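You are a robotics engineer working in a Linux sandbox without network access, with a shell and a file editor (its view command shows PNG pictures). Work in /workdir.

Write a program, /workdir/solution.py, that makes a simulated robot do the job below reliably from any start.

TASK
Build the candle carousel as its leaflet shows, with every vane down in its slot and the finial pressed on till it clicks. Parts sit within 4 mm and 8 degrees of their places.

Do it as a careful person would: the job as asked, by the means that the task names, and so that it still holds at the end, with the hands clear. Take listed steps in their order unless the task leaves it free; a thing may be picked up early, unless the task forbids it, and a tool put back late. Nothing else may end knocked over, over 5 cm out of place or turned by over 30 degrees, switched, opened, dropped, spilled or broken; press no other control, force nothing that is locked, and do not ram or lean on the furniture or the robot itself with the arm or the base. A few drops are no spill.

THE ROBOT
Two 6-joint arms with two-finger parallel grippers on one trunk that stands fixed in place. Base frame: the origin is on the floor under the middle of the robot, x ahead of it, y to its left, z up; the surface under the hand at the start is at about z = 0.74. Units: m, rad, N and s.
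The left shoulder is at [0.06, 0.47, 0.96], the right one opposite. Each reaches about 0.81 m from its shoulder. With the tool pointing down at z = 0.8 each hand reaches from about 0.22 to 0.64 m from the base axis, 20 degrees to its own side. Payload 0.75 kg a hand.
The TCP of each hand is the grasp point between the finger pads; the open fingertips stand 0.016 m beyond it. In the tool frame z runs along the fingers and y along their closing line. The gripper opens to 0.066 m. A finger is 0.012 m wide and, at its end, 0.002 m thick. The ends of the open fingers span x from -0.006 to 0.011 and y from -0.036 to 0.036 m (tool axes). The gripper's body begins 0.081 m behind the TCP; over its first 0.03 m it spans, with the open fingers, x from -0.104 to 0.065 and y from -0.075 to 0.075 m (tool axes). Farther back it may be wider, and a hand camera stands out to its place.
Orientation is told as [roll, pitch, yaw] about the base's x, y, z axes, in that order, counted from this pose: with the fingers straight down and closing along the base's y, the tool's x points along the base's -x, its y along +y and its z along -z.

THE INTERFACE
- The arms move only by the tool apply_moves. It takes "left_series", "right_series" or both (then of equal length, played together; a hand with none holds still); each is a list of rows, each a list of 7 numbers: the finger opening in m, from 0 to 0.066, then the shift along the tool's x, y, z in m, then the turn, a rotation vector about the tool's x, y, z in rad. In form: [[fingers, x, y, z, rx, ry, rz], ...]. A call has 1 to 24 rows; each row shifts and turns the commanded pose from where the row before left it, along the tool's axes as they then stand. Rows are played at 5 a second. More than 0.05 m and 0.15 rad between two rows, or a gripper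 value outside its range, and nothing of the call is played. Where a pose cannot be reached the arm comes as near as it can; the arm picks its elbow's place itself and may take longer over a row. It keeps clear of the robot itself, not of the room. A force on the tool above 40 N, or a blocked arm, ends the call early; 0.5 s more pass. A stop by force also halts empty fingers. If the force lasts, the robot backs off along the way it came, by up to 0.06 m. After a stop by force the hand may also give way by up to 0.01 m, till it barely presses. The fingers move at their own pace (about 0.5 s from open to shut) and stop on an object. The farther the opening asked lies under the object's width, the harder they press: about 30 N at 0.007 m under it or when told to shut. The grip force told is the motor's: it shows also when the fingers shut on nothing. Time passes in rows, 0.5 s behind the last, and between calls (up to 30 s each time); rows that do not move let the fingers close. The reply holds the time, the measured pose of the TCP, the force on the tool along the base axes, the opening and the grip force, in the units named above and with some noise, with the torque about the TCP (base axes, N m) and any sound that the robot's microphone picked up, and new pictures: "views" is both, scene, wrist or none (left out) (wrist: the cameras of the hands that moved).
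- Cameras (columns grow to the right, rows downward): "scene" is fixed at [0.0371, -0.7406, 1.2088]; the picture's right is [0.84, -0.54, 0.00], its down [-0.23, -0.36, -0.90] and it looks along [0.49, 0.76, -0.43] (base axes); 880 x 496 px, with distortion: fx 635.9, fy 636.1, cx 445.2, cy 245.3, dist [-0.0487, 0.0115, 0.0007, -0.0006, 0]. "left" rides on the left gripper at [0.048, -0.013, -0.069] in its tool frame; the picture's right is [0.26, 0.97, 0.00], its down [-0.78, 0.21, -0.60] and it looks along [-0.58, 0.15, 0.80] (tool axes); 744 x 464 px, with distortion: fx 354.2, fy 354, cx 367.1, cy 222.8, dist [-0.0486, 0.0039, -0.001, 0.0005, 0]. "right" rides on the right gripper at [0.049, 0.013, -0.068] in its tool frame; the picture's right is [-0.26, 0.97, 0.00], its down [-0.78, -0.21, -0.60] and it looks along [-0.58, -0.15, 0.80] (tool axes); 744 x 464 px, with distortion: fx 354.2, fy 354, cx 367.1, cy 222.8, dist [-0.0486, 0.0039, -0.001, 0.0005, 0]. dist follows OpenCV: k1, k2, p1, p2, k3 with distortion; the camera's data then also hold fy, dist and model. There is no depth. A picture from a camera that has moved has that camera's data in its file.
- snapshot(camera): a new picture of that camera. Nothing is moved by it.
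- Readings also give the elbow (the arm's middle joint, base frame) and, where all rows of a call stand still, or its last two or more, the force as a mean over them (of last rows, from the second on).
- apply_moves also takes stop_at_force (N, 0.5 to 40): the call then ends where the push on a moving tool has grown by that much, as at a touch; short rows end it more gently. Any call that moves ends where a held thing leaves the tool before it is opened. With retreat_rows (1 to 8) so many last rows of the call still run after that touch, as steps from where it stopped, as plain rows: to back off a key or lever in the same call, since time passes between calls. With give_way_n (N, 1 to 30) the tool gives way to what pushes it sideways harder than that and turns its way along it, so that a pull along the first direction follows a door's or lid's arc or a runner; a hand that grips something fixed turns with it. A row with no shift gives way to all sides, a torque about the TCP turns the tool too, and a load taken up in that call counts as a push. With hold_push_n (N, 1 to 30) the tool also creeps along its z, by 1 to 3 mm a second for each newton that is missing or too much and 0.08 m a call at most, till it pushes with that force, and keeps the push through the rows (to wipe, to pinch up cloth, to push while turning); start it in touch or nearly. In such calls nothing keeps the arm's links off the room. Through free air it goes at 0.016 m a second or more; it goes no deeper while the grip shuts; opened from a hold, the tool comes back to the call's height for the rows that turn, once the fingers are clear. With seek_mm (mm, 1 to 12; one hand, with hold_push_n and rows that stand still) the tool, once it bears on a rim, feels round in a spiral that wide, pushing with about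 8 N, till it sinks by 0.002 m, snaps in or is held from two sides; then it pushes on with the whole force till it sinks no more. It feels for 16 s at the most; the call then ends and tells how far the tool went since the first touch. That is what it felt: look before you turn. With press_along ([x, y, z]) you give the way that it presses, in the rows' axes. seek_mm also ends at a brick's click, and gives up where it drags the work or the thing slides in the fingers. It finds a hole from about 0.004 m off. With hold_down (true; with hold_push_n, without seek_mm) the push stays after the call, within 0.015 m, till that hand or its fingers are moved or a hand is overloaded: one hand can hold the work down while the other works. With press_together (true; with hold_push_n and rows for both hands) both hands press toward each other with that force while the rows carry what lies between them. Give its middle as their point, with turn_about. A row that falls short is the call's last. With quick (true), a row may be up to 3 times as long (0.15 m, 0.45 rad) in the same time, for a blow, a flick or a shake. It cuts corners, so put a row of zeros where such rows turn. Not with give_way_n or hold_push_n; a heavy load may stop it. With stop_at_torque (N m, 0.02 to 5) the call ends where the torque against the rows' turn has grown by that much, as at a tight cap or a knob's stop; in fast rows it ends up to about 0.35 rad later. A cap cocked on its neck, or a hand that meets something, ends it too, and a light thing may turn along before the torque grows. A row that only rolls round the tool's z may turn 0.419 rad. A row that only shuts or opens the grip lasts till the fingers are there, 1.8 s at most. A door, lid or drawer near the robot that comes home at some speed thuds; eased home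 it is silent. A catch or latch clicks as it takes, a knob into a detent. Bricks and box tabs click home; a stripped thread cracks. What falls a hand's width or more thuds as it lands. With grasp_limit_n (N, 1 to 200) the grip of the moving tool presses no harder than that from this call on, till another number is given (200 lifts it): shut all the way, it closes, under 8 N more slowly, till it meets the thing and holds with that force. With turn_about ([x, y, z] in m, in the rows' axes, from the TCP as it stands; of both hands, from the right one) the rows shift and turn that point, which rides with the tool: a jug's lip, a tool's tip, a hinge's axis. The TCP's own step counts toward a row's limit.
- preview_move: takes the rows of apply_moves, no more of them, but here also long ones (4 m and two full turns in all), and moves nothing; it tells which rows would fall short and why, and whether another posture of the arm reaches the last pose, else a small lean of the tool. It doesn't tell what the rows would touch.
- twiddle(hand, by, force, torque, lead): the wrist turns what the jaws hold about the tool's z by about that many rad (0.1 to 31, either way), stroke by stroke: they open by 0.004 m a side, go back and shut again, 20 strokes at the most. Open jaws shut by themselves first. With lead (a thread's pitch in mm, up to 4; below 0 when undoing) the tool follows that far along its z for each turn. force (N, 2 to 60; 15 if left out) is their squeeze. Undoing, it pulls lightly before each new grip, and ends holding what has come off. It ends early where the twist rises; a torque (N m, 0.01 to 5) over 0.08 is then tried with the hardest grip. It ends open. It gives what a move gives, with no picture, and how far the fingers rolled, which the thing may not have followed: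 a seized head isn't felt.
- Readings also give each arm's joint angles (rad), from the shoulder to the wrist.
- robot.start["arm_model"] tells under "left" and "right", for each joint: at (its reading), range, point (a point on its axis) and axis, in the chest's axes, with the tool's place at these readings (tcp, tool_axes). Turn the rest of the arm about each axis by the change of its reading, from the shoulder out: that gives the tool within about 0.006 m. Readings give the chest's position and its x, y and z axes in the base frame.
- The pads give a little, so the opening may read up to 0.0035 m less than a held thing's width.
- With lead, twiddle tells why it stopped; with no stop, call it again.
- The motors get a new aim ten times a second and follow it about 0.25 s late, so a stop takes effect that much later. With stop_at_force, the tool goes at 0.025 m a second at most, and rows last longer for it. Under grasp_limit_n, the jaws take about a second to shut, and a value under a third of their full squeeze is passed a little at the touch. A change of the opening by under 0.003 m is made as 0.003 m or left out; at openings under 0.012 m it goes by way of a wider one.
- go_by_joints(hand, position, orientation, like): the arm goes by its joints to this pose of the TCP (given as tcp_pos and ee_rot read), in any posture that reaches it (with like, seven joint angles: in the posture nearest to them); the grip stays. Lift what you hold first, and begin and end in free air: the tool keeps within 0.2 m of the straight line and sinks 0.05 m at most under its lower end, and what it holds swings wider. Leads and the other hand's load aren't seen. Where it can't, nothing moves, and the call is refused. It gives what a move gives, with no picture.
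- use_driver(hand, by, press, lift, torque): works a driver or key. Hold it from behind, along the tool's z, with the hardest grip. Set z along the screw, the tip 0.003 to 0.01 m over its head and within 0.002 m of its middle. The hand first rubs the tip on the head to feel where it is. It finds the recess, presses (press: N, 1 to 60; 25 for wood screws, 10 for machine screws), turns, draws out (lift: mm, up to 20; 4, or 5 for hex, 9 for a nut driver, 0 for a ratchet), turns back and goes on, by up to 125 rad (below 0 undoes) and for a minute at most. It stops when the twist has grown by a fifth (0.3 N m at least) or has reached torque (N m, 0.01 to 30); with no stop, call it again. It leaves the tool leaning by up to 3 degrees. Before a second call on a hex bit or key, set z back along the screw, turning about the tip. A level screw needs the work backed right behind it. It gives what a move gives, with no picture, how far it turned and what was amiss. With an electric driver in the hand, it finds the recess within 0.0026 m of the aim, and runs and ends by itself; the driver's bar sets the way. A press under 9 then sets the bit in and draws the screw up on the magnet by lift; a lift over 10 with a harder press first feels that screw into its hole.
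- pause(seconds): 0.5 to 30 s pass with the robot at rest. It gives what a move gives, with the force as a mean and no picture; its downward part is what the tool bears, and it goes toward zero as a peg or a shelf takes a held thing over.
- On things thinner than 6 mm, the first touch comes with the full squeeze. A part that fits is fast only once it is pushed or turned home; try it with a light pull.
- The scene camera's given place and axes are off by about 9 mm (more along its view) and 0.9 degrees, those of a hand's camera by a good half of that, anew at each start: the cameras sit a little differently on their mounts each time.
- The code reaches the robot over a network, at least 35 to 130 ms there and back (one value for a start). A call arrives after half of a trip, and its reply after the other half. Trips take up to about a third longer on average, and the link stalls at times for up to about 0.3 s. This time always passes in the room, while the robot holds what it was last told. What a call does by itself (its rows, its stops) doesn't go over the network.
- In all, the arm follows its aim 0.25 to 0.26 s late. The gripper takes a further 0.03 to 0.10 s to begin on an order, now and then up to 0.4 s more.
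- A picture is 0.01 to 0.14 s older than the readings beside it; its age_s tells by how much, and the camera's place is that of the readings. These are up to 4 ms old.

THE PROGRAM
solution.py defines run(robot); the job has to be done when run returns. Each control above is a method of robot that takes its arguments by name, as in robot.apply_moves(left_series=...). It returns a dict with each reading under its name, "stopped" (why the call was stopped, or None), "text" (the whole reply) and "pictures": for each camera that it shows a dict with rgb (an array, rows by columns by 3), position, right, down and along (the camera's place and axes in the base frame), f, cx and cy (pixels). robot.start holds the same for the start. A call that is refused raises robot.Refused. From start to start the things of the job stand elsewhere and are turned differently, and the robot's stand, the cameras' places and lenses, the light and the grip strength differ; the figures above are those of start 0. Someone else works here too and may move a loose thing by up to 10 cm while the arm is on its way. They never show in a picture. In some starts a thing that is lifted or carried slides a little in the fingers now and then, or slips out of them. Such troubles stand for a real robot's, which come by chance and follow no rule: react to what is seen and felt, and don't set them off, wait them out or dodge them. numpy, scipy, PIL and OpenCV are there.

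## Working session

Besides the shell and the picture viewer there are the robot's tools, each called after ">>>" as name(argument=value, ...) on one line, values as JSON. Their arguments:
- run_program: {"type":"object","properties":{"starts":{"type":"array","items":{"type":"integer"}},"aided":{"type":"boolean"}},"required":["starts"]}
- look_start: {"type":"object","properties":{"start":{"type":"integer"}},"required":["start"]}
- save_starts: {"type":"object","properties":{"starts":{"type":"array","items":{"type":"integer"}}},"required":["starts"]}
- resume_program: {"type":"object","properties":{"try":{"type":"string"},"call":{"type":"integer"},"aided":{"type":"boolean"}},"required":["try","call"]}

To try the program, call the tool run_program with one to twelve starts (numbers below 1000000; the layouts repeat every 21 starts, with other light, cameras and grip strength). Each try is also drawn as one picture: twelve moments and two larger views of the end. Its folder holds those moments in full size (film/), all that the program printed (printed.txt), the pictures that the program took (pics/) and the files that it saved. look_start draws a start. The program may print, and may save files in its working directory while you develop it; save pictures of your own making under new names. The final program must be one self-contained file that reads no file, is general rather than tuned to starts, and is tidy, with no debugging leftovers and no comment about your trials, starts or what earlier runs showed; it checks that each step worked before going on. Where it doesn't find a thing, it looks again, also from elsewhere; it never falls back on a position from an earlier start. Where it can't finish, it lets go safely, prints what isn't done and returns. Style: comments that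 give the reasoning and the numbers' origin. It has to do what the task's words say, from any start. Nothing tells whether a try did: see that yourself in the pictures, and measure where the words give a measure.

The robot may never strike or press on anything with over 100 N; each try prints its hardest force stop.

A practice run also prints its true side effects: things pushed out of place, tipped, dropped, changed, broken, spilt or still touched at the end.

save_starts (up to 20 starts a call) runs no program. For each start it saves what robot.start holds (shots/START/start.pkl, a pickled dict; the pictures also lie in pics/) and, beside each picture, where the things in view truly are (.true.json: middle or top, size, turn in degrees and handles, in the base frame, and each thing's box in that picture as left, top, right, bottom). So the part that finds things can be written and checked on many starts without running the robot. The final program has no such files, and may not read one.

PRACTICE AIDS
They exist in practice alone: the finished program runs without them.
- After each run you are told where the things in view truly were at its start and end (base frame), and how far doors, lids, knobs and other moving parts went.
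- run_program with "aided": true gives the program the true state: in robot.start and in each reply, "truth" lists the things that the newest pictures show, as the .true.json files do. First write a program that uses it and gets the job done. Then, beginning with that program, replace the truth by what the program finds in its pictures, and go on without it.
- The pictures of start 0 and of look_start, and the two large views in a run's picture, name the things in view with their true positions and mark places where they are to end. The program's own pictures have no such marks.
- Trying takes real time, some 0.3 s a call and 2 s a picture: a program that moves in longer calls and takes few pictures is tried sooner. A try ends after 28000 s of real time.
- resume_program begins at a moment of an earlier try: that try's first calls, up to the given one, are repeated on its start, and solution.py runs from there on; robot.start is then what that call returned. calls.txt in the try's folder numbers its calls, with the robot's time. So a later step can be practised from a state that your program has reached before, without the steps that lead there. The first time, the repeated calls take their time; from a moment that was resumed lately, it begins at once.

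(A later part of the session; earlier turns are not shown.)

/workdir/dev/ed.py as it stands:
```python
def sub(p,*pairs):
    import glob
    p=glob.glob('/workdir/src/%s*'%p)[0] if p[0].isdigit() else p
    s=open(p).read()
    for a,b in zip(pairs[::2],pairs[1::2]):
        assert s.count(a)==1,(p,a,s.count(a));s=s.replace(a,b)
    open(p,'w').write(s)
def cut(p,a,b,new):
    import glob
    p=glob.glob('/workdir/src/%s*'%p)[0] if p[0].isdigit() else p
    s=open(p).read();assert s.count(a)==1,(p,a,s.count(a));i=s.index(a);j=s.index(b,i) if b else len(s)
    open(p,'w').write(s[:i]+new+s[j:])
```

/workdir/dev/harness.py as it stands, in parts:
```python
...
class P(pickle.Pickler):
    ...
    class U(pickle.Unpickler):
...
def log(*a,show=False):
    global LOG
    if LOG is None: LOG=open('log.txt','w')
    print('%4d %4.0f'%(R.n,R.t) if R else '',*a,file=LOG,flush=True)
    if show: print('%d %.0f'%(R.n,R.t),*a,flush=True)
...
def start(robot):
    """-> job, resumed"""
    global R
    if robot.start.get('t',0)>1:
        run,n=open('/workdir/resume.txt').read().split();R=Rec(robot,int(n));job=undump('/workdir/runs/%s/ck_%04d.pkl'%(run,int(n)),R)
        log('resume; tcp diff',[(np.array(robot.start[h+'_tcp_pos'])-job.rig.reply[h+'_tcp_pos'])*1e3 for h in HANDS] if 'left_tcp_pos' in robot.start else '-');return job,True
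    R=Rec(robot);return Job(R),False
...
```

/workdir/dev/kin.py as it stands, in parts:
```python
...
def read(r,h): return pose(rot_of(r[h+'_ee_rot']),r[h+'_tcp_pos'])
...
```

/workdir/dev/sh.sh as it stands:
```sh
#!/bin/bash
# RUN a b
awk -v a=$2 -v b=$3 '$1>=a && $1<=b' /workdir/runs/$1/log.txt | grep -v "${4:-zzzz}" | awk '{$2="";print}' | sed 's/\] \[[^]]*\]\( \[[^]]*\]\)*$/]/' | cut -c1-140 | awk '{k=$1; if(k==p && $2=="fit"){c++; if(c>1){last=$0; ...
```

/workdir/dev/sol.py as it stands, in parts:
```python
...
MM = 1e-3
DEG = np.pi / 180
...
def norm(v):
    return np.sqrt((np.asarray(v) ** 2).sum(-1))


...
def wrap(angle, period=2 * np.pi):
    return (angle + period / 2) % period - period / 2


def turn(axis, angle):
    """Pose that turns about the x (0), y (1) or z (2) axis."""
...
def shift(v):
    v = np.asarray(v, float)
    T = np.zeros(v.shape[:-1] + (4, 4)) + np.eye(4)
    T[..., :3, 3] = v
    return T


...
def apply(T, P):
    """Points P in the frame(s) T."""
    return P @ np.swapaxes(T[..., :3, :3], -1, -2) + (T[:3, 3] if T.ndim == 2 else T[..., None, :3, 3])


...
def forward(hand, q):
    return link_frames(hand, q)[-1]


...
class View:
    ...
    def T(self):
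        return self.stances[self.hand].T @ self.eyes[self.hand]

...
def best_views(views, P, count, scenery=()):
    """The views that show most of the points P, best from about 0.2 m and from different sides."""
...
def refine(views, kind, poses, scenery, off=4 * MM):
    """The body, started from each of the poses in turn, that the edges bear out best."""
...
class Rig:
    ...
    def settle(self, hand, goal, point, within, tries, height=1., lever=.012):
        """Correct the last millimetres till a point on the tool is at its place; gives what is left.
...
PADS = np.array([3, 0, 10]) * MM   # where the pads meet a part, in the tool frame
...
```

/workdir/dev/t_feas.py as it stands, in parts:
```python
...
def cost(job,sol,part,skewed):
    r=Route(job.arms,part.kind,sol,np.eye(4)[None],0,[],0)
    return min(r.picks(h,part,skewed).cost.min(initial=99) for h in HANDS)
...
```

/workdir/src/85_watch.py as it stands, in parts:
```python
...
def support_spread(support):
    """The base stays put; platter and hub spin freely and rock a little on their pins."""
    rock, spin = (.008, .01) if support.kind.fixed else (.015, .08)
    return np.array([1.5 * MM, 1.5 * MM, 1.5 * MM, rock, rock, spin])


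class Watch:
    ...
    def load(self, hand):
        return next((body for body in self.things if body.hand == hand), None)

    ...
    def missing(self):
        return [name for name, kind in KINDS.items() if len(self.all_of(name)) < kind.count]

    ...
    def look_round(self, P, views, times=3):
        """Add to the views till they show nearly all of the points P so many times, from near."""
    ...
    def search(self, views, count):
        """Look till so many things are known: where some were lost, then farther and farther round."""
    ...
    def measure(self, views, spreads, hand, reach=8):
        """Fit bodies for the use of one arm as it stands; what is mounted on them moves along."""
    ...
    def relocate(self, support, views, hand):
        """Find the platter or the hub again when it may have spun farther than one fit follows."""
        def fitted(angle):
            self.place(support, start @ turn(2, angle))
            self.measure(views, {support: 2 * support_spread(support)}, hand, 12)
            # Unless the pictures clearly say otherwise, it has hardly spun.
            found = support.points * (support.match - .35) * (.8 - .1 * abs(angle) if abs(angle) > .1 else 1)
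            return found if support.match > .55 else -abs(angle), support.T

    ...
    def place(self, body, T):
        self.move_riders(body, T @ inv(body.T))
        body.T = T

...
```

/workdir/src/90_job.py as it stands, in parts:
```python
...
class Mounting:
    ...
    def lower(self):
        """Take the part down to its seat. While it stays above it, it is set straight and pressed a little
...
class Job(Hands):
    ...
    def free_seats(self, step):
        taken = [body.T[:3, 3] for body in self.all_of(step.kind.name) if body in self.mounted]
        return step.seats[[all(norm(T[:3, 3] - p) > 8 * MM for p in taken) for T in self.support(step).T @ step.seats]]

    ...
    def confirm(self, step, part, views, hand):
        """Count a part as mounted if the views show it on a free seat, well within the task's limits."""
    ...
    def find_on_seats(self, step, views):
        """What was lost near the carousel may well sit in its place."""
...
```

```bash
cd /workdir; cat > /tmp/e.py <<'E'
from ed import sub,cut
sub('85','''        angles = wrap(np.arange(0, period, 15 if support.match < .62 else side) * DEG, period * DEG)
        self.place(support, max(map(fitted, angles), key=lambda result: result[0])[1])
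''','''        results = [fitted(0)]
        results += map(fitted, wrap(np.arange(0, period, 15 if support.match < .62 else side)[1:] * DEG, period * DEG))
        _, T, support.match, support.points = max(results, key=lambda result: result[0])
        self.place(support, T)
''')
sub('85','''else -abs(angle), support.T
''','''else -abs(angle), support.T, support.match, support.points
''')
sub('90','''                self.measure(near, {support: 2 * support_spread(support)}, near[0].hand, 12)
''','')
cut('90','    def find_on_seats','    def find_again','''    def find_on_seats(self, step, views):
        """What was lost near the carousel may well sit in its place."""
        kind, support = step.kind, self.support(step)
        for seat in self.free_seats(step):
            P = apply(support.T @ seat, kind.marks)
            if kind.name in self.missing() and any(lost is kind and norm(at - P.mean(0)) < .12 for lost, at in self.losses):
                self.look_round(P, views)
                near = best_views(views, P, 4)
                if near and not support.kind.fixed:
                    self.relocate(support, near, near[0].hand)
                part = refine(near, kind, [support.T @ seat], self.things)
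                if part.match > .66:
                    self.things.append(part)
                    self.confirm(step, part, near, near[0].hand)

''')
sub('90','''            if support.points > 100 and support.match < .25 and not support.kind.fixed:
''','''            if job.setbacks and support.points > 100 and support.match < .25 and not support.kind.fixed:
''')
sub('80','''        # A cup behind the frame may lie at the end of the reach; there a finger may brush a post, which stands firm.
        # A part that is held far from its axis swivels between the pads at the least push.
        costs = grips.cost + .5 * (norm(apply(grips.G, PADS)[:, :2]) / .045) ** 4
''','''        # A part that is held far from its axis swivels between the pads at the least push.
        costs = grips.cost + .5 * (norm(apply(grips.G, PADS)[:, :2]) / .045) ** 4
        # A cup behind the frame may lie at the end of the reach; there a finger may brush a post, which stands firm.
''')
E
PYTHONPATH=dev python /tmp/e.py
sed -i "s/^    return job$/    if not hasattr(job,'losses'): job.losses=[(KINDS[[n for n,k in KINDS.items() if k.shape is b.shape][0]],b.middle) for b in job.lost]\n    return job/" dev/harness.py
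for a in "23 290 306" "27 283 294" "29 325 338" "25 190 201" "26 160 171"; do set -- $a; echo "== $1"; dev/sh.sh 026_start$1 $2 $3 | cut -c1-130 | tail -9; done
```

```text
== 23
298  fit l 1 beam 0.99/142 [ 0.1 -0. -0.1 0. -0.8 0. ]
300  fit l 2 beam 0.99/319 [ 0.5 -1.1 -0.3 -0.2 0.6 -0.1]
300  fit l 1 beam 0.99/178 [ 0.1 -0.1 -0. 0. -0.5 0. ]
301  straight l [-0.1 -1.8 4.1] F [ 2.3 -5.2 0.2] o 29.9
304  settle l 3 4.61 [ 1. -2.1 4. ]
305  fingers l 30.0->29.9 0.1
306  straight l [ 0.8 -0.3 0.2] F [-1.5 1.7 -1.3] o 29.9
306  forget beam [314.8 28.2 749.9]
306  TROUBLE the fingers did not get the beam ['bring', 'take', 'pick', 'grasp']
== 27
286  fit l 2 beam 0.73/249 [-0.5 -1.2 -0.1 -0.2 0.8 0.1]
286  fit l 1 beam 0.75/136 [-0. -0.1 -0. -0. 0.1 0. ]
287  settle l 1 1.09 [ 0.1 -0.7 0.7]
288  straight l [ 1.7 -0.7 3. ] F [-0.5 2.8 2.4] o 44.5
292  settle l 4 3.02 [ 1.2 -1. 2.6]
293  fingers l 44.5->44.5 0.0
294  straight l [-0.3 0.1 0.4] F [ 4. -1.6 -3.7] o 44.5
294  forget beam [230.4 88.4 753.6]
294  TROUBLE the fingers did not get the beam ['bring', 'take', 'pick', 'grasp']
== 29
329  fit l 1 beam 0.96/141 [-0.1 -0. -0.1 -0. 0.8 -0. ]
331  fit l 2 beam 0.95/317 [ 0.7 -0.8 -0.4 -0.2 -0.9 -0.2]
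331  fit l 1 beam 0.92/176 [ 0. -0. -0. -0. 0. -0.]
332  straight l [ 1.3 -1.1 4.2] F [ 3.8 -3.6 2.3] o 30.2
336  settle l 4 4.85 [ 0.8 -1.7 4.4]
337  fingers l 30.1->30.1 0.1
338  straight l [ 0.5 1.1 -0.1] F [ 3.3 -3.4 -1.4] o 30.1
338  forget beam [312.6 -10. 750.2]
338  TROUBLE the fingers did not get the beam ['bring', 'take', 'pick', 'grasp']
== 25
190  fit r 2 tree 0.94/127 [-0.4 0.5 -0.3 2.1 0.8 0. ]
190  fit r 1 tree 0.94/64 [-0.2 0.2 -0.3 0.4 0.3 -0. ]
193  settle r 3 2.27 [1.5 0.8 1.4]
194  straight r [-1.8 -1.7 -4.3] F [-6.4 -7.2 -1.9] o 33.8
199  settle r 5 4.14 [2. 1.8 3.2]
200  fingers r 34.0->33.8 0.1
201  straight r [-0.1 -0.3 -2.7] F [13.9 16.5 -2.5] o 33.8
201  forget tree [ 504.7 -128.4 773. ]
201  TROUBLE the fingers did not get the tree ['bring', 'take', 'pick', 'grasp']
== 26
161  fit l 1 tree 1.00/102 [ 0. 0. -0.1 -0.2 -0.4 -0. ]
163  fit l 2 tree 0.97/223 [-0.1 -0.3 -0.6 0.2 0.4 -0. ]
163  fit l 1 tree 0.94/119 [-0.2 0.1 -0.3 -0.2 -0.4 -0. ]
164  straight l [-0.6 0.5 -0.7] F [-6.3 2.8 -1.4] o 36.3
169  settle l 5 3.16 [-1.5 0.9 -2.6]
170  fingers l 36.3->36.3 0.0
171  straight l [-0.1 1.1 2.2] F [-17.1 8. -2. ] o 36.3
171  forget tree [610.9 174.5 758.4]
171  TROUBLE the fingers did not get the tree ['bring', 'take', 'pick', 'grasp']
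```

```bash
cd /workdir; for a in "25 690 771" "29 700 779"; do set -- $a; echo "== $1"; dev/sh.sh 026_start$1 $2 $3 | cut -c1-130 | tail -24; done; echo == 31;  dev/sh.sh 026_start31 925 1010 "settle\|fingers" | cut -c1-130 | head -34
```

```text
== 25
716  fit r 2 hub 0.93/353 d0.0 platter 0.94/64 d0.6 rel [ 1.5 -1. 170.4 0.2 1. -148.8]
720  settle r 4 0.32 [-0.2 -0.3 -0.5]
722  fit r 2 hub 0.92/355 d0.0 platter 0.96/52 d1.0 rel [ 0.3 1.6 169.6 -0.4 0.3 -150.6]
730  settle r 8 1.29 [ 0.8 0.2 -3.3]
732  fit r 2 hub 0.92/363 d0.0 platter 0.94/68 d2.1 rel [ -1.2 -0.2 164.9 0.3 -0.2 -149.7]
733  sink 5.9 [-0.9 -0. 2.3] F [-16.2 -17.6 -5.4]
735  fit r 2 hub 0.91/360 d0.0 platter 0.95/54 d1.2 rel [ -0.5 0.3 167.7 0.2 -0.4 -150.5]
736  sink -3.0 [ 0.4 0.1 -1.9] F [10.5 11.1 1.1]
745  settle r 9 3.57 [-2.4 -2.7 -3.5]
747  fit r 2 hub 0.93/354 d0.0 platter 0.94/62 d0.7 rel [ 3.9 -1. 165.7 0.4 0.4 -149.3]
749  sink -4.3 [ 0.9 -0.5 10.1] F [-12.3 -13.9 -4.5]
750  straight r [-0.2 0.3 -1. ] F [15.3 16. 4.3] o 53.2
750  settle r 0 0.45 [-0.2 0.3 1. ]
752  fit r 2 hub 0.94/354 d0.0 platter 0.94/63 d0.4 rel [ -0.2 -0.8 170.5 -0.6 0. -149.8]
753  settle r 1 0.44 [ 0.1 -0.1 -1.5]
755  fit r 2 hub 0.93/354 d0.0 platter 0.99/63 d0.3 rel [ 0.2 0.7 168. -0.5 0. -149.3]
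764  settle r 9 0.76 [-0.5 0.5 -1.2]
766  fit r 2 hub 0.94/352 d0.0 platter 0.96/64 d0.3 rel [ -0.3 -0.3 168.2 -0. -0.3 -149.9]
767  sink 9.2 [-0.5 -0.1 -5.1] F [-4.1 -4.2 -1.9]
769  fit r 2 hub 0.92/373 d0.0 platter 0.98/62 d0.4 rel [ 0.5 -0.2 163. 0.6 -0.9 -149.8]
770  sink -7.0 [ 0.9 -0.6 2.8] F [ -9.3 -10. -6.4]
771  straight r [ 0.8 -1.2 5.1] F [10.7 12. 4.5] o 53.2
771  TROUBLE the hub does not go on ['bring', 'run', 'enter']
771  mount hub right [ 0. 0. 147.] tilt 28
== 29
732  settle r 1 0.50 [ 0.3 -0.3 -0.7]
734  fit r 2 hub 0.94/347 d0.0 platter 0.99/83 d0.5 rel [ 0.3 0.2 168.7 2.8 0.3 150.1]
735  sink 9.7 [ 1.1 0. -3.1] F [5.1 8.5 3.6]
737  fit r 2 hub 0.94/347 d0.0 platter 1.00/92 d0.4 rel [ -0.6 -0.9 165.3 2.9 0.5 149.9]
738  sink -4.7 [-1.5 1.3 2.8] F [ 0.6 0.6 -0.1]
746  settle r 8 0.76 [0.4 0.7 0.5]
748  fit r 2 hub 0.93/347 d0.0 platter 1.00/85 d0.3 rel [ -0. -0.8 170. 1.3 0.5 149.6]
750  settle r 2 0.39 [-0.2 -0.2 -0.7]
752  fit r 2 hub 0.93/344 d0.0 platter 0.99/73 d0.1 rel [ 0.5 0.4 168.9 1.5 -0.4 149.9]
753  sink 9.9 [ 2.3 1. -3.8] F [13.6 22.3 6.4]
755  fit r 2 hub 0.94/346 d0.0 platter 0.99/87 d0.4 rel [ 1.2 -1.6 165.1 2.1 0.6 149.5]
756  sink -4.9 [-1.8 -2. 0. ] F [-1. -1.9 -1.6]
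764  settle r 8 0.75 [-0.5 -0.5 -1.5]
766  fit r 2 hub 0.93/345 d0.0 platter 1.00/73 d0.2 rel [ -0.5 0.4 167.9 0.8 0.7 150.1]
767  settle r 1 0.32 [ 0. -0.2 -0.7]
769  fit r 2 hub 0.94/342 d0.0 platter 0.99/78 d0.5 rel [ -0.1 0.4 168.5 0.3 0.8 150.2]
772  settle r 3 0.42 [-0.3 -0.3 0.2]
774  fit r 2 hub 0.93/345 d0.0 platter 0.99/85 d0.1 rel [ 0.2 0.6 169.8 0.2 0.8 150.3]
775  sink 10.8 [ 1.5 -0. -5. ] F [2.1 2.4 1.3]
777  fit r 2 hub 0.94/346 d0.0 platter 0.98/96 d0.4 rel [ -1.5 -1.2 165.1 0.8 0.6 149.6]
778  sink -4.9 [-1.3 -1. 1.6] F [-1.3 -3.5 -2.6]
779  straight r [0.3 1.4 1. ] F [5. 9.4 0. ] o 53.4
779  TROUBLE the hub does not go on ['bring', 'run', 'enter']
779  mount hub right [ 0. 0. 147.] tilt 45
== 31
925  fit r 3 finial 0.86/277 [ 0.1 -0. -0.1 0.3 -0.2 -0. ]
927  straight r [-0.1 -0.8 -0.7] F [ 1.3 0.9 -2. ] o 32.0
931  straight l [-0.9 0.6 -5. ] F [ 10.1 -22.4 0. ] o 21.4
933  fit r 2 finial 0.95/167 [-0.4 0.8 0.3 2. 0.6 0. ]
933  mount finial right [ 0. 0. 22.] tilt 53
940  fit r 2 finial 0.96/121 d0.8 hub 0.61/965 d2.0 rel [ 1.5 -3.2 43.6 0.4 -1.7 69.2]
940  fit r 2 hub 0.60/970 [-0.9 -1.1 0.6 0.1 0. 0.3]
  ..940  fit r 2 finial 0.96/122 d0.0 hub 0.69/962 d1.4 rel [ -3.7 0.2 43.5 -1.1 -1.2 -51.2]
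940  mount finial right [ 0. 0. 22.] tilt 52
946  fit r 2 finial 0.88/176 d0.5 hub 0.59/912 d0.4 rel [ -0.3 -1.2 41.3 0.5 0.9 -47.9]
946  fit r 2 hub 0.62/894 [-0.4 1.1 0.5 0.1 -0.2 0.1]
  ..946  fit r 2 finial 0.86/177 d0.2 hub 0.68/914 d1.6 rel [ 0.8 0.4 41.6 -0.5 0.5 72.2]
946  mount finial right [ 0. 0. 22.] tilt 53
952  fit r 2 finial 0.89/181 d0.3 hub 0.52/898 d0.4 rel [-0.4 0.2 42.7 -0.5 0.1 72.3]
952  fit r 2 hub 0.56/905 [-0.7 -1.3 0.7 0.1 0.2 0.3]
  ..952  fit r 2 finial 0.91/182 d0.0 hub 0.69/897 d1.7 rel [ 0.4 0.2 42.3 -0.3 0.4 -48. ]
952  mount finial right [ 0. 0. 22.] tilt 53
957  fit r 2 finial 0.93/130 d0.2 hub 0.61/931 d0.2 rel [ 0.5 0.5 43.6 -0.3 0. -50.6]
957  fit r 2 hub 0.62/941 [-0.6 1.2 0.6 0.2 -0.2 0.3]
  ..957  fit r 2 finial 0.93/131 d0.1 hub 0.60/934 d1.6 rel [ 0.6 0.6 43.8 -0.5 0. -50.6]
958  straight r [ 0.9 -0.8 0.1] F [-2.5 -5.6 -3. ] o 16.7
961  fit r 2 finial 0.90/128 d0.3 hub 0.56/970 d0.7 rel [ 0.1 0.4 33.5 0.1 -0.1 -51.4]
971  fit r 2 finial 0.94/130 d0.1 hub 0.58/966 d1.1 rel [ -1.2 -1.3 34.4 -2.7 0.6 -49.4]
975  fit r 2 finial 0.91/131 d0.3 hub 0.59/965 d0.1 rel [ 0.3 0.3 34.4 0.3 -0. -51.6]
976  sink 10.4 [ 0.3 -1.3 -10.7] F [3. 4.3 0.3]
978  fit r 2 finial 0.86/99 d0.4 hub 0.60/929 d1.8 rel [ -0. -0.4 23.6 -1. -0.6 -51.8]
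979  press 2 F [-1.1 1.5 5.8] [ 1.7 -0.6 -0.6] snaps 0
981  fit r 2 finial 0.86/97 d0.3 hub 0.62/935 d1.2 rel [ -0.2 -0.4 23.3 -1.2 -0.8 -51.4]
982  press 5 F [0.5 2.1 9.4] [ 1.3 -1.5 -0.3] snaps 0
984  fit r 2 finial 0.86/94 d0.2 hub 0.57/934 d0.8 rel [ -0.1 -0.7 23.1 -1.9 -0.3 -51.1]
985  ! apply_moves None ['heard: snap']
985  press 8 F [ 6.6 11.6 13.6] [ 0.9 -2.7 -1.1] snaps 1
987  fit r 2 finial 0.88/89 d0.8 hub 0.58/927 d2.1 rel [ 0.7 -1.2 22.1 -1.3 -0.9 -51. ]
988  press 0 F [-1.8 -2.9 -1.3] [ 0. -0.5 0.4] snaps 1
```

```bash
cd /workdir; dev/sh.sh 026_start22 1150 1300 | cut -c1-170 | grep -v "fit . 1" | tail -52
```

```text
1205  fit l 2 vane 0.94/127 [-0.1 -0.7 0.6 0.1 1. 0.3]
1205  handover left [443.1 -94.4 881.6] w 6.2 at [ 3. 0. 10.4]
1210  fingers r 66.0->65.8 0.1
1213  fit r 2 vane 0.87/152 [ 0. 0.6 -0.1 0.4 -0.1 -0. ]
1214  fingers r 20.2->20.1 0.1
1218  fit r 3 vane 0.88/259 [-0.1 0.6 0.3 -0.3 0.2 -0.3]
1219  settle r 1 1.23 [-0.7 0.8 0.6]
1220  straight r [-0.6 0. -2.1] F [-2.4 -3.2 -2.8] o 20.1
1223  settle r 3 0.13 [0. 0. 0.]
1224  fingers r 0.0->5.8 32.7
1225  fingers l 13.0->13.3 0.1
1226  straight l [ 0.1 -0.5 0.2] F [ 1.9 -2.7 -2.7] o 13.3
1228  fit r 2 vane 0.88/257 [-1. 0.3 -0.9 0.1 0.1 -0. ]
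1228  handover right [ 389.1 -105.5 854.6] w 2.2 at [68.3 0.9 12.4]
1233  fingers l 66.0->65.8 0.0
1237  fit l 2 vane 0.92/246 [ 0.8 -0.1 0.1 0.3 -0.2 0.1]
1238  fingers l 19.0->19.0 0.1
1242  fit l 3 vane 0.92/379 [ 0.1 -0. 0. -0.1 -0. -0.1]
1243  straight l [-1.5 -0.5 -0.3] F [-0.7 4.1 -1.4] o 19.0
1244  settle l 1 0.59 [-0.2 -0.2 0.5]
1245  fingers l 0.0->1.2 33.5
1246  fingers r 15.0->14.8 0.1
1247  straight r [-0.6 0.4 -0.3] F [-3.2 -0.3 -1.7] o 14.8
1249  fit l 2 vane 0.89/121 [ 0.6 -0.1 -1.1 -0.2 -1.2 0.2]
1249  mount vane left [-17. 0. 22.] tilt 63
1257  fit l 2 vane 0.76/164 d0.9 hub 0.66/265 d0.5 rel [-17.8 0. 46.6 -1.5 -3.7 178.6]
1257  fit l 2 hub 0.66/255 [ 0.9 0.4 -0.3 0.2 -0.1 -0. ]
  ..1257  fit l 2 vane 0.76/166 d0.3 hub 0.67/265 d0.8 rel [-17.9 0.2 46.4 -1.4 -3.6 178.7]
1258  straight l [-0.2 1. -0.9] F [-0.3 3. -2.5] o 1.2
1260  settle l 2 0.47 [-0.1 -0.4 0.9]
1262  fit l 2 vane 0.80/158 d0.1 hub 0.71/267 d0.6 rel [ -17.7 -0.7 40.1 2.9 2.7 -179.7]
1262  settle l 0 0.46 [-0.3 0.2 0.5]
1264  fit l 2 vane 0.78/160 d0.1 hub 0.69/267 d0.1 rel [ -17.8 -0.6 40.1 2.8 2.7 -179.6]
1265  sink 11.0 [ 0.1 -0.2 -11.6] F [-0.4 -1.1 -1.2]
1267  fit l 2 vane 0.78/127 d0.4 hub 0.70/273 d0.2 rel [-17.4 -0. 28.2 -0. -4.3 179.8]
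1268  straight l [-0.2 0.7 -0.6] F [-1.8 1.8 -0.5] o 1.2
1270  fit l 2 vane 0.76/108 d1.2 hub 0.67/275 d1.2 rel [-16.9 -0.4 22.2 0.2 -2.7 179.6]
1271  fingers l 13.0->13.3 0.1
1272  straight l [-0.6 -0.5 -2.4] F [ 0.1 -2.6 -0.6] o 13.3
1274  fit l 2 hub 0.63/439 [ 0.9 0.5 0.2 0.7 -2.9 -0.1]
1274  fit l 2 vane 0.55/227 d1.7 hub 0.62/479 d0.5 rel [ -17.9 0. 23. 2. 1.9 -179.3]
  ..1274  fit l 2 vane 0.65/230 d0.4 hub 0.65/496 d0.2 rel [-17.5 0.2 23.4 -4.4 -3.6 179.8]
1274  mounted vane [ 0.5 -0.2 1.4 -2.3 2.8 -0.1] 0.65
1274  pick vane left [300.9 468. 754. ] up [ 0.1 -1. 0.1] w 17.7 cost 3.0 tilt 11 skew 0 at [ 8.5 -3. 8.8]
1277  fingers l 25.7->25.2 0.0
1282  fit l 2 vane 0.91/209 [ 0.3 0.9 -0. -0.8 -0.3 -5.3]
  ..1282  fit l 2 racks 0.83/216 [-1.2 0.3 -0.5 -0. -0. -0. ]
1283  ! apply_moves stopped in row 10 (left hand): the force on the tool passed its limit at 57 N (the readings are from after the stop); th
1284  fingers l 25.7->25.5 0.6
1286  straight l [ 1.8 0.5 -0.1] F [-0.6 -1.3 -2.3] o 25.2
1286  forget vane [297.8 427.6 755.8]
1286  TROUBLE stopped in row 10 (left hand): the force on the tool passed its limit at 57 N (the readings are from after the stop); the comm
```

```bash
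cd /workdir; dev/sh.sh 026_start22 1150 1206 "settle\|fingers" | cut -c1-150 | tail -18; cat > dev/t_h.py <<'E'
from harness import *
rows=[]
for f in glob.glob('/workdir/runs/02[56]_start*/moves.pkl'):
    for m in pickle.load(open(f,'rb')):
        if m['learn'] and len(m['path'])==2:
            h=m['h'];e=(forward(h,m['q'])-forward(h,m['path'][-1]))[:3,3]*1e3
            rows.append((*m['q'],norm(e),norm(e[:2])))
R=np.array(rows);print(len(R))
for j,bins in ((2,(.3,.45,.5,.55,.6,.7,.8,1,1.3,1.8,3)),(4,(0,.2,.25,.3,.4,.5,.7,1,1.5,2.2)),(1,(-2,-.5,0,.4,.8,1,1.1,1.15,1.3))):
    print('joint',j)
    for a,b in zip(bins,bins[1:]):
        k=(R[:,j]>=a)&(R[:,j]<b)
        if k.sum(): print('  %.2f-%.2f n%4d median %.2f p90 %.2f  xy %.2f %.2f'%(a,b,k.sum(),np.median(R[k,6]),np.percentile(R[k,6],90),np.median(R[k,7]),np.percentile(R[k,7],90)))
E
./py dev/t_h.py
```

```text
1155  straight r [-0.4 0.1 0.7] F [-2. -0.9 -2.1] o 20.6
1161  straight r [-0.2 1.8 0.7] F [ 3.5 0.9 -1.1] o 20.1
1161  handover left [332.4 -67.7 864.5] w 6.2 at [ 4.1 0. 11.7]
1167  fit r 2 vane 0.91/178 [ 0.4 0.2 0.2 -0.2 0.2 -0.3]
1171  fit r 3 vane 0.93/260 [-0.1 -1.1 -0.6 -0.1 -0.5 1.1]
1172  straight r [-1.5 2.2 1.4] F [-0.4 -1.3 -2.5] o 20.2
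1177  straight l [ 0.2 0.5 -0.3] F [ 1.4 -0.7 -0.9] o 13.3
1179  fit r 2 vane 0.72/195 [ 0.7 0.3 0.5 -0. 0.9 -1.1]
1179  fit r 2 vane 0.89/211 [ 0.1 -0. 0. 0.1 0. 0. ]
1179  handover right [ 374.1 -104.9 868.3] w 2.2 at [68. -0.9 11.4]
1179  TROUBLE there is no clear way for the left arm ['bring', 'hand_over', 'go_home', 'go']
1179  handover right [437.7 -44.1 871.4] w 2.2 at [68. -0.9 11.4]
1189  fit l 2 vane 0.78/238 [-0. 0. -0. 0.2 0.1 0.2]
1195  fit l 3 vane 0.83/410 [-0.1 0.1 -0. 0.7 0.1 -0.1]
1198  straight l [1.6 0.1 1.3] F [ 3.1 -4.2 -0.9] o 19.6
1203  straight r [ 0.6 -0.8 0.1] F [12.3 9.8 1.1] o 16.2
1205  fit l 2 vane 0.94/127 [-0.1 -0.7 0.6 0.1 1. 0.3]
1205  handover left [443.1 -94.4 881.6] w 6.2 at [ 3. 0. 10.4]
5454
joint 2
  0.30-0.45 n  15 median 8.23 p90 38.51  xy 0.90 3.44
  0.45-0.50 n   8 median 4.01 p90 9.81  xy 0.99 1.87
  0.50-0.55 n  67 median 2.96 p90 7.44  xy 0.67 1.60
  0.55-0.60 n  67 median 2.43 p90 5.85  xy 0.89 1.77
  0.60-0.70 n 626 median 2.15 p90 5.19  xy 0.75 1.74
  0.70-0.80 n1006 median 1.66 p90 3.94  xy 0.69 1.61
  0.80-1.00 n1408 median 1.33 p90 3.41  xy 0.74 1.57
  1.00-1.30 n 887 median 0.99 p90 4.16  xy 0.64 1.47
  1.30-1.80 n 804 median 0.92 p90 2.12  xy 0.66 1.52
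  1.80-3.00 n 552 median 0.94 p90 2.69  xy 0.76 1.79
joint 4
  0.00-0.20 n   1 median 0.42 p90 0.42  xy 0.38 0.38
  0.20-0.25 n   6 median 0.77 p90 1.20  xy 0.56 1.02
  0.25-0.30 n  10 median 0.98 p90 10.69  xy 0.94 3.73
  0.30-0.40 n  66 median 0.97 p90 4.72  xy 0.82 2.25
  0.40-0.50 n 372 median 0.92 p90 2.12  xy 0.65 1.34
  0.50-0.70 n 566 median 1.03 p90 2.58  xy 0.76 1.51
  0.70-1.00 n1016 median 1.15 p90 3.21  xy 0.72 1.57
  1.00-1.50 n2528 median 1.45 p90 4.48  xy 0.69 1.64
  1.50-2.20 n 889 median 1.48 p90 5.05  xy 0.77 1.66
joint 1
  -0.50-0.00 n   4 median 0.74 p90 0.89  xy 0.71 0.84
  0.00-0.40 n 258 median 1.09 p90 4.36  xy 0.78 2.35
  0.40-0.80 n2142 median 1.13 p90 3.64  xy 0.72 1.59
  0.80-1.00 n1742 median 1.45 p90 4.22  xy 0.67 1.53
  1.00-1.10 n1073 median 1.36 p90 3.96  xy 0.74 1.64
  1.10-1.15 n 131 median 1.59 p90 4.45  xy 0.76 1.75
  1.15-1.30 n 104 median 1.42 p90 5.18  xy 0.76 1.88
```

```bash
cd /workdir; cat > dev/t_h.py <<'E'
from harness import *
np.set_printoptions(precision=1,suppress=True,linewidth=220)
for run,a,b in (('026_start25',728,750),('026_start29',732,778),('026_start29',780,810)):
    print(run);first=1
    for m in pickle.load(open('/workdir/runs/%s/moves.pkl'%run,'rb')):
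        if a<=m['n']<=b and m['h']=='right' and (not m['learn'] or run.endswith('25')):
            if first: print('q',(m['q']*100).round()/100*100);first=0
            print(m['n'],'want',(m['path'][-1]-m['q0'])*1e3,'got',(m['q']-m['q0'])*1e3,'lead',(m['aim']-m['q'])*1e3)
E
./py dev/t_h.py;  dev/sh.sh 026_start29 779 815 "fingers" | cut -c1-130 | head -20
```

```text
026_start25
q [ 82.  85.  65.  15. 115. -25.]
728 want [ 0.   3.8 -3.7  0.   0.  -8. ] got [ 0.5  0.6  2.7  0.2 -2.5 -9.1] lead [ -1.1 -29.6  -9.4   1.4   1.1   1.1]
729 want [  0.    0.    0.    0.   -2.7 -12.4] got [ -0.8  -0.8  -2.3  -0.2  -9.  -13.9] lead [ -0.3 -28.8  -7.1   1.7   1.7   1.7]
730 want [ 0.   2.   0.   0.   8.2 13.7] got [ 0.5  8.3 -1.5 -3.1  5.  17.7] lead [ -0.9 -38.8  -5.6   4.7  -0.8  -3.7]
733 want [0.  8.9 0.  0.  0.  0. ] got [ -0.6   2.2 -12.6   4.8  14.2  -9. ] lead [ -0.3 -26.5   7.   -0.  -15.    5.3]
736 want [ 0.  -4.6  0.   0.   0.   0. ] got [ -0.6  -6.7  20.8   2.2 -19.3  -6.9] lead [  0.4 -30.8 -13.8  -2.2   4.3  12.2]
737 want [ 0.  -6.3  0.   0.   5.   7.1] got [  0.1 -14.7   5.5  -6.   -7.3  -0. ] lead [  0.3 -24.5 -19.4   3.8   8.5   7. ]
739 want [2.3 0.  9.6 0.  0.  0. ] got [ 3.9 -0.2 10.3 -0.8  2.5 -3.8] lead [ -1.9 -32.7  -4.3   0.7  -6.3   3.7]
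740 want [-1.3  0.   0.   0.  -3.6  0. ] got [-2.5  0.1  1.9 -0.1 -5.  -0.2] lead [  0.8 -32.7  -6.2   0.8  -2.6   3.9]
741 want [1.3 0.  0.  0.  0.  0. ] got [ 1.9 -0.7  1.4 -3.7  4.7  0.4] lead [ -1.  -32.   -7.6   4.5  -7.2   3.6]
742 want [ 0.   0.   0.   0.  -6.2 13. ] got [  0.    0.    3.3  -0.2 -13.7  15.8] lead [ -1.  -32.  -10.9   4.8   3.6  -2.8]
743 want [ 0.  -1.9  0.   0.   4.7  4.9] got [-0.3 -1.3  3.7  4.1 -2.2  0.2] lead [ -0.7 -33.4 -14.6   0.7   3.5   4.3]
744 want [  0.   -4.4   4.6   0.    0.  -14.3] got [ -0.4 -10.8  24.2   0.8  -4.8 -14.1] lead [ -0.4 -26.5 -23.3  -0.1   8.3  -0.1]
745 want [  0.    3.5 -13.7   0.    0.    0. ] got [-0.1  2.1 -4.9 -1.  10.1 -2.1] lead [ -0.3 -30.9 -12.9   0.9  -1.7   1.9]
749 want [ 0.  -6.6  0.   0.   0.   0. ] got [  0.2 -10.1 -11.8  -6.   10.8   2. ] lead [ -0.7 -28.8   7.6   6.  -13.7  -1.9]
750 want [ -2.1  27.7 -37.5   9.6  11.1  12.8] got [ -1.5  30.  -39.    9.1  11.8  21.1] lead [ -1.  -34.8  -2.6   0.6  -3.5  -8.2]
026_start29
q [ 107.   94.   63.  -76.  124. -203.]
735 want [ 0. 15.  0.  0.  0.  0.] got [-0.2  5.2  2.6 -7.1 -5.4  6.8] lead [  0.7 -20.5  -9.5   1.6   4.6  -5.1]
738 want [ 0.  -7.3  0.   0.   0.   0. ] got [ 0.3 -3.4 -6.2 12.2  3.4 -6.9] lead [  0.4 -34.1  -3.3 -10.6   1.1   1.7]
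753 want [ 0.  15.2  0.   0.   0.   0. ] got [  0.3  17.3 -16.2 -10.8   0.2   3.1] lead [  0.2 -32.6   8.6   0.   -0.    3.5]
756 want [ 0.  -7.5  0.   0.   0.   0. ] got [ -0.3 -18.5  33.2   1.5  -9.9   8.7] lead [  0.4 -19.5 -24.6  -1.4   9.9  -5.2]
775 want [ 0.  16.6  0.   0.   0.   0. ] got [ 0.  12.2 -4.5 -8.8 -1.4 -0.9] lead [  0.6 -25.9  -2.6  -1.2   5.4   2.7]
778 want [ 0.  -7.6  0.   0.   0.   0. ] got [-0.4 -8.5  8.1  6.   1.8  3. ] lead [  1.  -29.3 -10.7  -7.2   3.6  -0.3]
026_start29
q [ 82.  65. 120.  28.  58. 262.]
796 want [ 0.  16.8  0.   0.   0.   0. ] got [-0.  20.3 -0.2  1.9 -3.1 -3.9] lead [  0.7 -30.5  -8.7 -11.1   0.9  10.5]
799 want [ -3.    5.8  38.8  46.5 -53.6 -53. ] got [ -2.6   5.3  36.9  47.2 -60.9 -61. ] lead [ -0.5 -26.5  -7.6  -7.7   6.8   7.7]
803 want [ -8.9 -81.1  82.5  12.4   1.9 -17.4] got [-10.4 -78.9  82.2  16.1  -1.8 -27. ] lead [  1.3 -27.9  -9.2 -10.6   3.2   9.3]
779  straight r [0.3 1.4 1. ] F [5. 9.4 0. ] o 53.4
779  TROUBLE the hub does not go on ['bring', 'run', 'enter']
779  mount hub right [ 0. 0. 147.] tilt 45
787  fit r 2 hub 0.92/316 d0.1 platter 0.84/121 d1.0 rel [ 0.6 -1.9 180.4 0.6 -0.4 -150.9]
787  fit r 2 platter 0.86/123 [ 0.1 -0. 0.7 0.1 -0.2 -1.8]
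  ..787  fit r 2 hub 0.92/316 d0.0 platter 0.84/117 d0.7 rel [ 2.1 -1.7 179. -0. -0.3 -149. ]
788  straight r [2.1 0.9 2.9] F [10. 9.5 2.3] o 53.4
793  settle r 5 0.23 [-0. 0.2 0.6]
795  fit r 2 hub 0.95/308 d0.0 platter 0.87/82 d0.1 rel [ 0.5 -0.2 170.1 -0.4 -0.1 -150.2]
796  sink 11.1 [ -0. -0. -12.8] F [ 2.2 3.1 -1.7]
798  fit r 2 hub 0.95/330 d0.0 platter 0.93/58 d0.1 rel [ 0.7 -0.3 157.3 -0.7 1.2 -150.2]
799  straight r [1.1 1. 2. ] F [-0.5 -1.1 -0.8] o 53.4
801  fit r 2 hub 0.95/340 d0.0 platter 0.98/67 d0.7 rel [ -2.3 0.4 146.9 0.2 -2. -150.4]
803  straight r [ 1.1 -0.1 -0.7] F [10.6 9.5 1.6] o 62.3
805  fit r 2 platter 0.98/112 [-0. -0.2 0.3 0. -0.2 -0.2]
805  fit r 2 hub 0.94/369 d0.8 platter 0.98/115 d0.1 rel [ 1.3 0.4 146.6 -0.9 -0.1 -150.1]
  ..805  fit r 2 hub 0.94/369 d0.0 platter 0.99/113 d0.0 rel [ 1.6 0.4 146.6 -1.1 -0.1 -149.9]
805  mounted hub [-1.6 0.5 -0.4 -0.2 -0.8 0.1] 0.94
805  pick vane left [451.8 213.7 764.2] up [-0. -0.1 1. ] w 6.2 cost 1.2 tilt 24 skew 0 at [ 3.3 0. 12.3]
811  fit l 1 vane 0.97/83 [-0.5 0.5 0.5 -2.3 -1.1 -0.6]
```

```bash
cd /workdir; cat > dev/t_h.py <<'E'
from harness import *
import re
rows=[]
for d in glob.glob('/workdir/runs/02[56]_start*'):
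    M=pickle.load(open(d+'/moves.pkl','rb'));L=open(d+'/log.txt').read().splitlines();i=0
    while i<len(L):
        m=re.search(r' mount (\w+) (\w+)',L[i]);i+=1
        if not m: continue
        n0=int(L[i-1].split()[0]);sinks=[];ups=0
        while i<len(L) and not re.search(r'mounted|TROUBLE| mount ',L[i]):
            if ' sink ' in L[i]:
                sinks.append(int(L[i].split()[0]));ups+=' sink -' in L[i]
            i+=1
        if sinks and i<len(L):
            q=[x for x in M if x['n']==sinks[0] and x['h']==m.group(2)][0]['q']
            rows.append((m.group(1),q,ups,int(L[i].split()[0])-n0,'TROUBLE' in L[i]))
Q=np.array([r[1] for r in rows]);U=np.array([r[2] for r in rows]);N=np.array([r[3] for r in rows]);T=np.array([r[4] for r in rows]);K=np.array([r[0] for r in rows])
for j,bins in ((2,(.3,.55,.62,.7,.8,.9,1,1.3,1.8,3)),(4,(0,.3,.5,.7,1,1.5,2.2))):
    print('joint',j)
    for a,b in zip(bins,bins[1:]):
        k=(Q[:,j]>=a)&(Q[:,j]<b)
        if k.sum(): print('  %.2f-%.2f n%4d misses/mount %.2f calls %.0f troubles %d'%(a,b,k.sum(),U[k].mean(),N[k].mean(),T[k].sum()),{x:int((K[k]==x).sum()) for x in set(K[k])})
for x in set(K): print(x,(K==x).sum(),'%.2f'%U[K==x].mean(),'%.0f'%N[K==x].mean(),T[K==x].sum())
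E
./py dev/t_h.py
```

```text
joint 2
  0.30-0.55 n   4 misses/mount 0.25 calls 44 troubles 0 {np.str_('vane'): 4}
  0.55-0.62 n   9 misses/mount 0.33 calls 41 troubles 0 {np.str_('beam'): 1, np.str_('vane'): 6, np.str_('taper'): 2}
  0.62-0.70 n  30 misses/mount 0.67 calls 44 troubles 2 {np.str_('finial'): 1, np.str_('tree'): 4, np.str_('beam'): 7, np.str_('platter'): 1, np.str_('taper'): 2, np.str_('hub'): 4, np.str_('vane'): 11}
  0.70-0.80 n  87 misses/mount 0.34 calls 33 troubles 5 {np.str_('post'): 6, np.str_('finial'): 3, np.str_('tree'): 13, np.str_('beam'): 6, np.str_('platter'): 7, np.str_('taper'): 29, np.str_('hub'): 7, np.str_('vane'): 16}
  0.80-0.90 n 103 misses/mount 0.20 calls 30 troubles 3 {np.str_('post'): 11, np.str_('finial'): 1, np.str_('tree'): 24, np.str_('beam'): 3, np.str_('platter'): 7, np.str_('taper'): 27, np.str_('hub'): 5, np.str_('vane'): 25}
  0.90-1.00 n  51 misses/mount 0.16 calls 29 troubles 1 {np.str_('finial'): 5, np.str_('post'): 3, np.str_('tree'): 7, np.str_('beam'): 2, np.str_('platter'): 4, np.str_('taper'): 11, np.str_('hub'): 1, np.str_('vane'): 18}
  1.00-1.30 n  66 misses/mount 0.35 calls 29 troubles 3 {np.str_('post'): 13, np.str_('finial'): 5, np.str_('tree'): 3, np.str_('beam'): 3, np.str_('platter'): 3, np.str_('taper'): 7, np.str_('hub'): 8, np.str_('vane'): 24}
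  1.30-1.80 n  48 misses/mount 0.38 calls 29 troubles 3 {np.str_('post'): 8, np.str_('finial'): 1, np.str_('tree'): 15, np.str_('taper'): 6, np.str_('hub'): 1, np.str_('vane'): 17}
  1.80-3.00 n  19 misses/mount 0.37 calls 30 troubles 2 {np.str_('post'): 3, np.str_('taper'): 4, np.str_('hub'): 1, np.str_('vane'): 11}
joint 4
  0.30-0.50 n  18 misses/mount 0.39 calls 32 troubles 0 {np.str_('post'): 2, np.str_('finial'): 1, np.str_('tree'): 8, np.str_('platter'): 2, np.str_('taper'): 5}
  0.50-0.70 n  38 misses/mount 0.08 calls 27 troubles 1 {np.str_('finial'): 2, np.str_('post'): 12, np.str_('tree'): 7, np.str_('platter'): 2, np.str_('taper'): 5, np.str_('hub'): 7, np.str_('vane'): 3}
  0.70-1.00 n  93 misses/mount 0.06 calls 27 troubles 1 {np.str_('post'): 24, np.str_('finial'): 4, np.str_('tree'): 26, np.str_('beam'): 1, np.str_('platter'): 10, np.str_('taper'): 16, np.str_('hub'): 4, np.str_('vane'): 8}
  1.00-1.50 n 209 misses/mount 0.40 calls 33 troubles 12 {np.str_('finial'): 9, np.str_('post'): 4, np.str_('tree'): 23, np.str_('beam'): 10, np.str_('platter'): 8, np.str_('taper'): 54, np.str_('hub'): 15, np.str_('vane'): 86}
  1.50-2.20 n  60 misses/mount 0.53 calls 39 troubles 6 {np.str_('finial'): 1, np.str_('post'): 2, np.str_('tree'): 2, np.str_('beam'): 11, np.str_('taper'): 8, np.str_('hub'): 1, np.str_('vane'): 35}
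post 44 0.00 25 0
finial 17 0.76 41 3
tree 66 0.12 26 0
beam 22 0.36 53 0
platter 22 0.14 30 0
taper 88 0.19 28 0
hub 27 0.74 41 5
vane 132 0.48 33 12
```

```bash
cd /workdir; cat > /tmp/e.py <<'E'
from ed import sub,cut
sub('87','''            there = rig.settle(hand, goal, PADS, .8 * MM, 5) < 3 * MM
''','''            # The table may stop the fingertips early; that does no harm.
            there = rig.settle(hand, goal, PADS, .8 * MM, 5) < (3 if part.hand else 5.5) * MM
''')
sub('70','''    cost = (np.maximum(1 - slack / (.12, .35, .3, .15), 0) ** 2).sum(-1) + .03''','''    cost = np.maximum(1 - slack / (.12, .5, .3, .15), 0) ** 2 @ (1, 1.5, 1, 1) + .03''')
sub('90','''        self.clicks, self.within = name == 'finial', (1 if name == 'finial' else 2.2) * MM
''','''        self.clicks, self.within = name == 'finial', (1 if name == 'finial' else 2.2) * MM
        # Once it is let go, a vane droops by 3 degrees in its slot.
        self.sag = shift([.4 * MM, 0, .6 * MM]) @ turn(1, 3 * DEG) if name == 'vane' else np.eye(4)
''')
sub('90','part.T, part.hand = support.T @ self.seat, None','part.T, part.hand = support.T @ self.seat @ self.step.sag, None')
sub('90','part = refine(near, kind, [support.T @ seat], self.things)','part = refine(near, kind, [support.T @ seat @ step.sag], self.things)')
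E
PYTHONPATH=dev python /tmp/e.py; ./py -c "import harness"; cat dev/main_solution.py; cat build.py; ls runs/026_start23/ck_09* runs/026_start27/ck_07* runs/026_start32/ck_* runs/026_start41/ck_06*| tr '\n' ' '
```

```text
import sys;sys.path.insert(0,'/workdir/dev')
from harness import *
def run(robot):
    job,resumed=start(robot);STATE['most']=12;STATE['quiet']=True
    def f():
        if not resumed: job.survey()
        job.build();job.finish()
    guarded(f)
    log('mounted',len(job.mounted)-1,'troubles',STATE.get('t',0),show=True)
"""Concatenate src/*.py into dev/sol.py (and into solution.py with the argument 'final')."""
import glob,sys
s='\n\n'.join(open(f).read().rstrip('\n')+'\n' for f in sorted(glob.glob('/workdir/src/*.py')))
open('/workdir/dev/sol.py','w').write(s)
if 'final' in sys.argv: open('/workdir/solution.py','w').write(s)
runs/026_start23/ck_0905.pkl runs/026_start23/ck_0924.pkl runs/026_start23/ck_0946.pkl runs/026_start23/ck_0959.pkl runs/026_start23/ck_0971.pkl runs/026_start23/ck_0986.pkl runs/026_start23/ck_0998.pkl runs/026_start27/ck_0702.pkl runs/026_start27/ck_0721.pkl runs/026_start27/ck_0747.pkl runs/026_start27/ck_0786.pkl runs/026_start32/ck_0044.pkl runs/026_start32/ck_0053.pkl runs/026_start32/ck_0079.pkl runs/026_start32/ck_0092.pkl runs/026_start32/ck_0116.pkl runs/026_start32/ck_0129.pkl runs/026_start32/ck_0153.pkl runs/026_start32/ck_0166.pkl runs/026_start32/ck_0186.pkl runs/026_start32/ck_0199.pkl runs/026_start32/ck_0219.pkl runs/026_start32/ck_0231.pkl runs/026_start32/ck_0257.pkl runs/026_start32/ck_0275.pkl runs/026_start32/ck_0337.pkl runs/026_start32/ck_0351.pkl runs/026_start32/ck_0377.pkl runs/026_start32/ck_0392.pkl runs/026_start32/ck_0419.pkl runs/026_start32/ck_0431.pkl runs/026_start32/ck_0455.pkl runs/026_start32/ck_0461.pkl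 runs/026_start32/ck_0479.pkl runs/026_start32/ck_0491.pkl runs/026_start32/ck_0515.pkl runs/026_start32/ck_0529.pkl runs/026_start32/ck_0563.pkl runs/026_start32/ck_0581.pkl runs/026_start32/ck_0628.pkl runs/026_start32/ck_0640.pkl runs/026_start32/ck_0658.pkl runs/026_start32/ck_0670.pkl runs/026_start32/ck_0678.pkl runs/026_start32/ck_0689.pkl runs/026_start32/ck_0715.pkl runs/026_start32/ck_0724.pkl runs/026_start32/ck_0743.pkl runs/026_start32/ck_0756.pkl runs/026_start32/ck_0772.pkl runs/026_start32/ck_0792.pkl runs/026_start32/ck_0811.pkl runs/026_start32/ck_0830.pkl runs/026_start32/ck_0836.pkl runs/026_start32/ck_0858.pkl runs/026_start32/ck_0872.pkl runs/026_start32/ck_0890.pkl runs/026_start32/ck_0910.pkl runs/026_start32/ck_0928.pkl runs/026_start32/ck_0951.pkl runs/026_start32/ck_0974.pkl runs/026_start32/ck_0991.pkl runs/026_start32/ck_0997.pkl runs/026_start32/ck_1020.pkl runs/026_start32/ck_1033.pkl runs/026_start32/ck_1050.pkl runs/026_start32/ck_1072.pkl runs/026_start32/ck_1092.pkl runs/026_start41/ck_0604.pkl runs/026_start41/ck_0616.pkl runs/026_start41/ck_0666.pkl runs/026_start41/ck_0680.pkl 
```

```bash
cd /workdir; echo "026_start23 946" > resume.txt
```

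```text
(no output)
```

>>> resume_program(try="026_start23", call=946, aided=true)

```text
start 23: the program ran to its end; ended at 2183 s after 0 calls; force stops 0; side effects: none; picture: runs/027_start23/film.png
truly, at the start (base frame, m): carousel platter middle [0.619, -0.327, 0.83], turned 4.0 degrees; wooden tree middle [0.657, -0.151, 0.768], turned 3.0 degrees; wooden tree middle [0.596, -0.119, 0.776], turned 128.0 degrees; wooden tree middle [0.657, -0.069, 0.768], turned 26.0 degrees; turned post middle [0.378, -0.14, 0.818], turned -90.0 degrees; turned post middle [0.378, -0.2, 0.818], turned -90.0 degrees; cross beam middle [0.313, 0.03, 0.753], turned -90.0 degrees; small taper middle [0.303, -0.14, 0.784], turned -90.0 degrees; small taper middle [0.303, -0.19, 0.784], turned -90.0 degrees; small taper middle [0.303, -0.24, 0.784], turned -90.0 degrees; small taper middle [0.303, -0.29, 0.784], turned -90.0 degrees; rotor hub middle [0.456, -0.284, 0.763], turned -2.0 degrees; rotor vane middle [0.448, 0.345, 0.759], turned -155.0 degrees; rotor vane middle [0.324, 0.241, 0.759], turned -110.0 degrees; rotor vane middle [0.43, 0.23, 0.761], turned 1.0 degrees; rotor vane middle [0.586, 0.339, 0.758], turned -153.0 degrees
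truly, at the end (base frame, m): carousel platter middle [0.488, 0.03, 0.849], turned 34.0 degrees; wooden tree middle [0.468, 0.06, 0.801], turned 3.0 degrees; wooden tree middle [0.524, 0.032, 0.801], turned 137.0 degrees; wooden tree middle [0.472, -0.002, 0.801], turned 13.0 degrees; turned post middle [0.488, -0.052, 0.834], turned -33.0 degrees; turned post middle [0.488, 0.112, 0.834], turned 135.0 degrees; cross beam middle [0.488, 0.029, 0.894], turned -90.0 degrees; small taper middle [0.547, 0.089, 0.802], turned -84.0 degrees; small taper middle [0.429, 0.089, 0.802], turned -39.0 degrees; small taper middle [0.547, -0.03, 0.802], turned 168.0 degrees; small taper middle [0.428, -0.029, 0.802], turned -126.0 degrees; rotor hub middle [0.488, 0.03, 0.929], turned 87.0 degrees; rotor vane middle [0.492, 0.088, 0.94], turned 87.0 degrees; rotor vane middle [0.485, -0.029, 0.937], turned -93.0 degrees; rotor vane middle [0.538, -0.002, 0.936], turned -33.0 degrees; rotor vane middle [0.54, 0.056, 0.938], turned 27.0 degrees
946 2183 FAILED ValueError('input operand has more dimensions than allowed by the axis remapping')
946 2183 cpu 0
946 2183 mounted 17 troubles 0
```

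```bash
cd /workdir; cat runs/027_start23/log.txt | tail -30
```

```text
 946 2183 resume; tcp diff [array([ 0.1,  0. , -0.1]), array([-0.1,  0.1,  0.2])]
 946 2183 Traceback (most recent call last):
  File "/workdir/dev/sol.py", line 1627, in of
    width, cost = (np.broadcast_to(a, len(G)) for a in (width, cost))
    ^^^^^^^^^^^
  File "/workdir/dev/sol.py", line 1627, in <genexpr>
    width, cost = (np.broadcast_to(a, len(G)) for a in (width, cost))
                   ~~~~~~~~~~~~~~~^^^^^^^^^^^
    return _broadcast_to(array, shape, subok=subok, readonly=True)
    it = np.nditer(
        (array,), flags=['multi_index', 'refs_ok', 'zerosize_ok'] + extras,
        op_flags=['readonly'], itershape=shape, order='C')
ValueError: input operand has more dimensions than allowed by the axis remapping

 946 2183 FAILED ValueError('input operand has more dimensions than allowed by the axis remapping')
 946 2183 cpu 0
 946 2183 mounted 17 troubles 0
```

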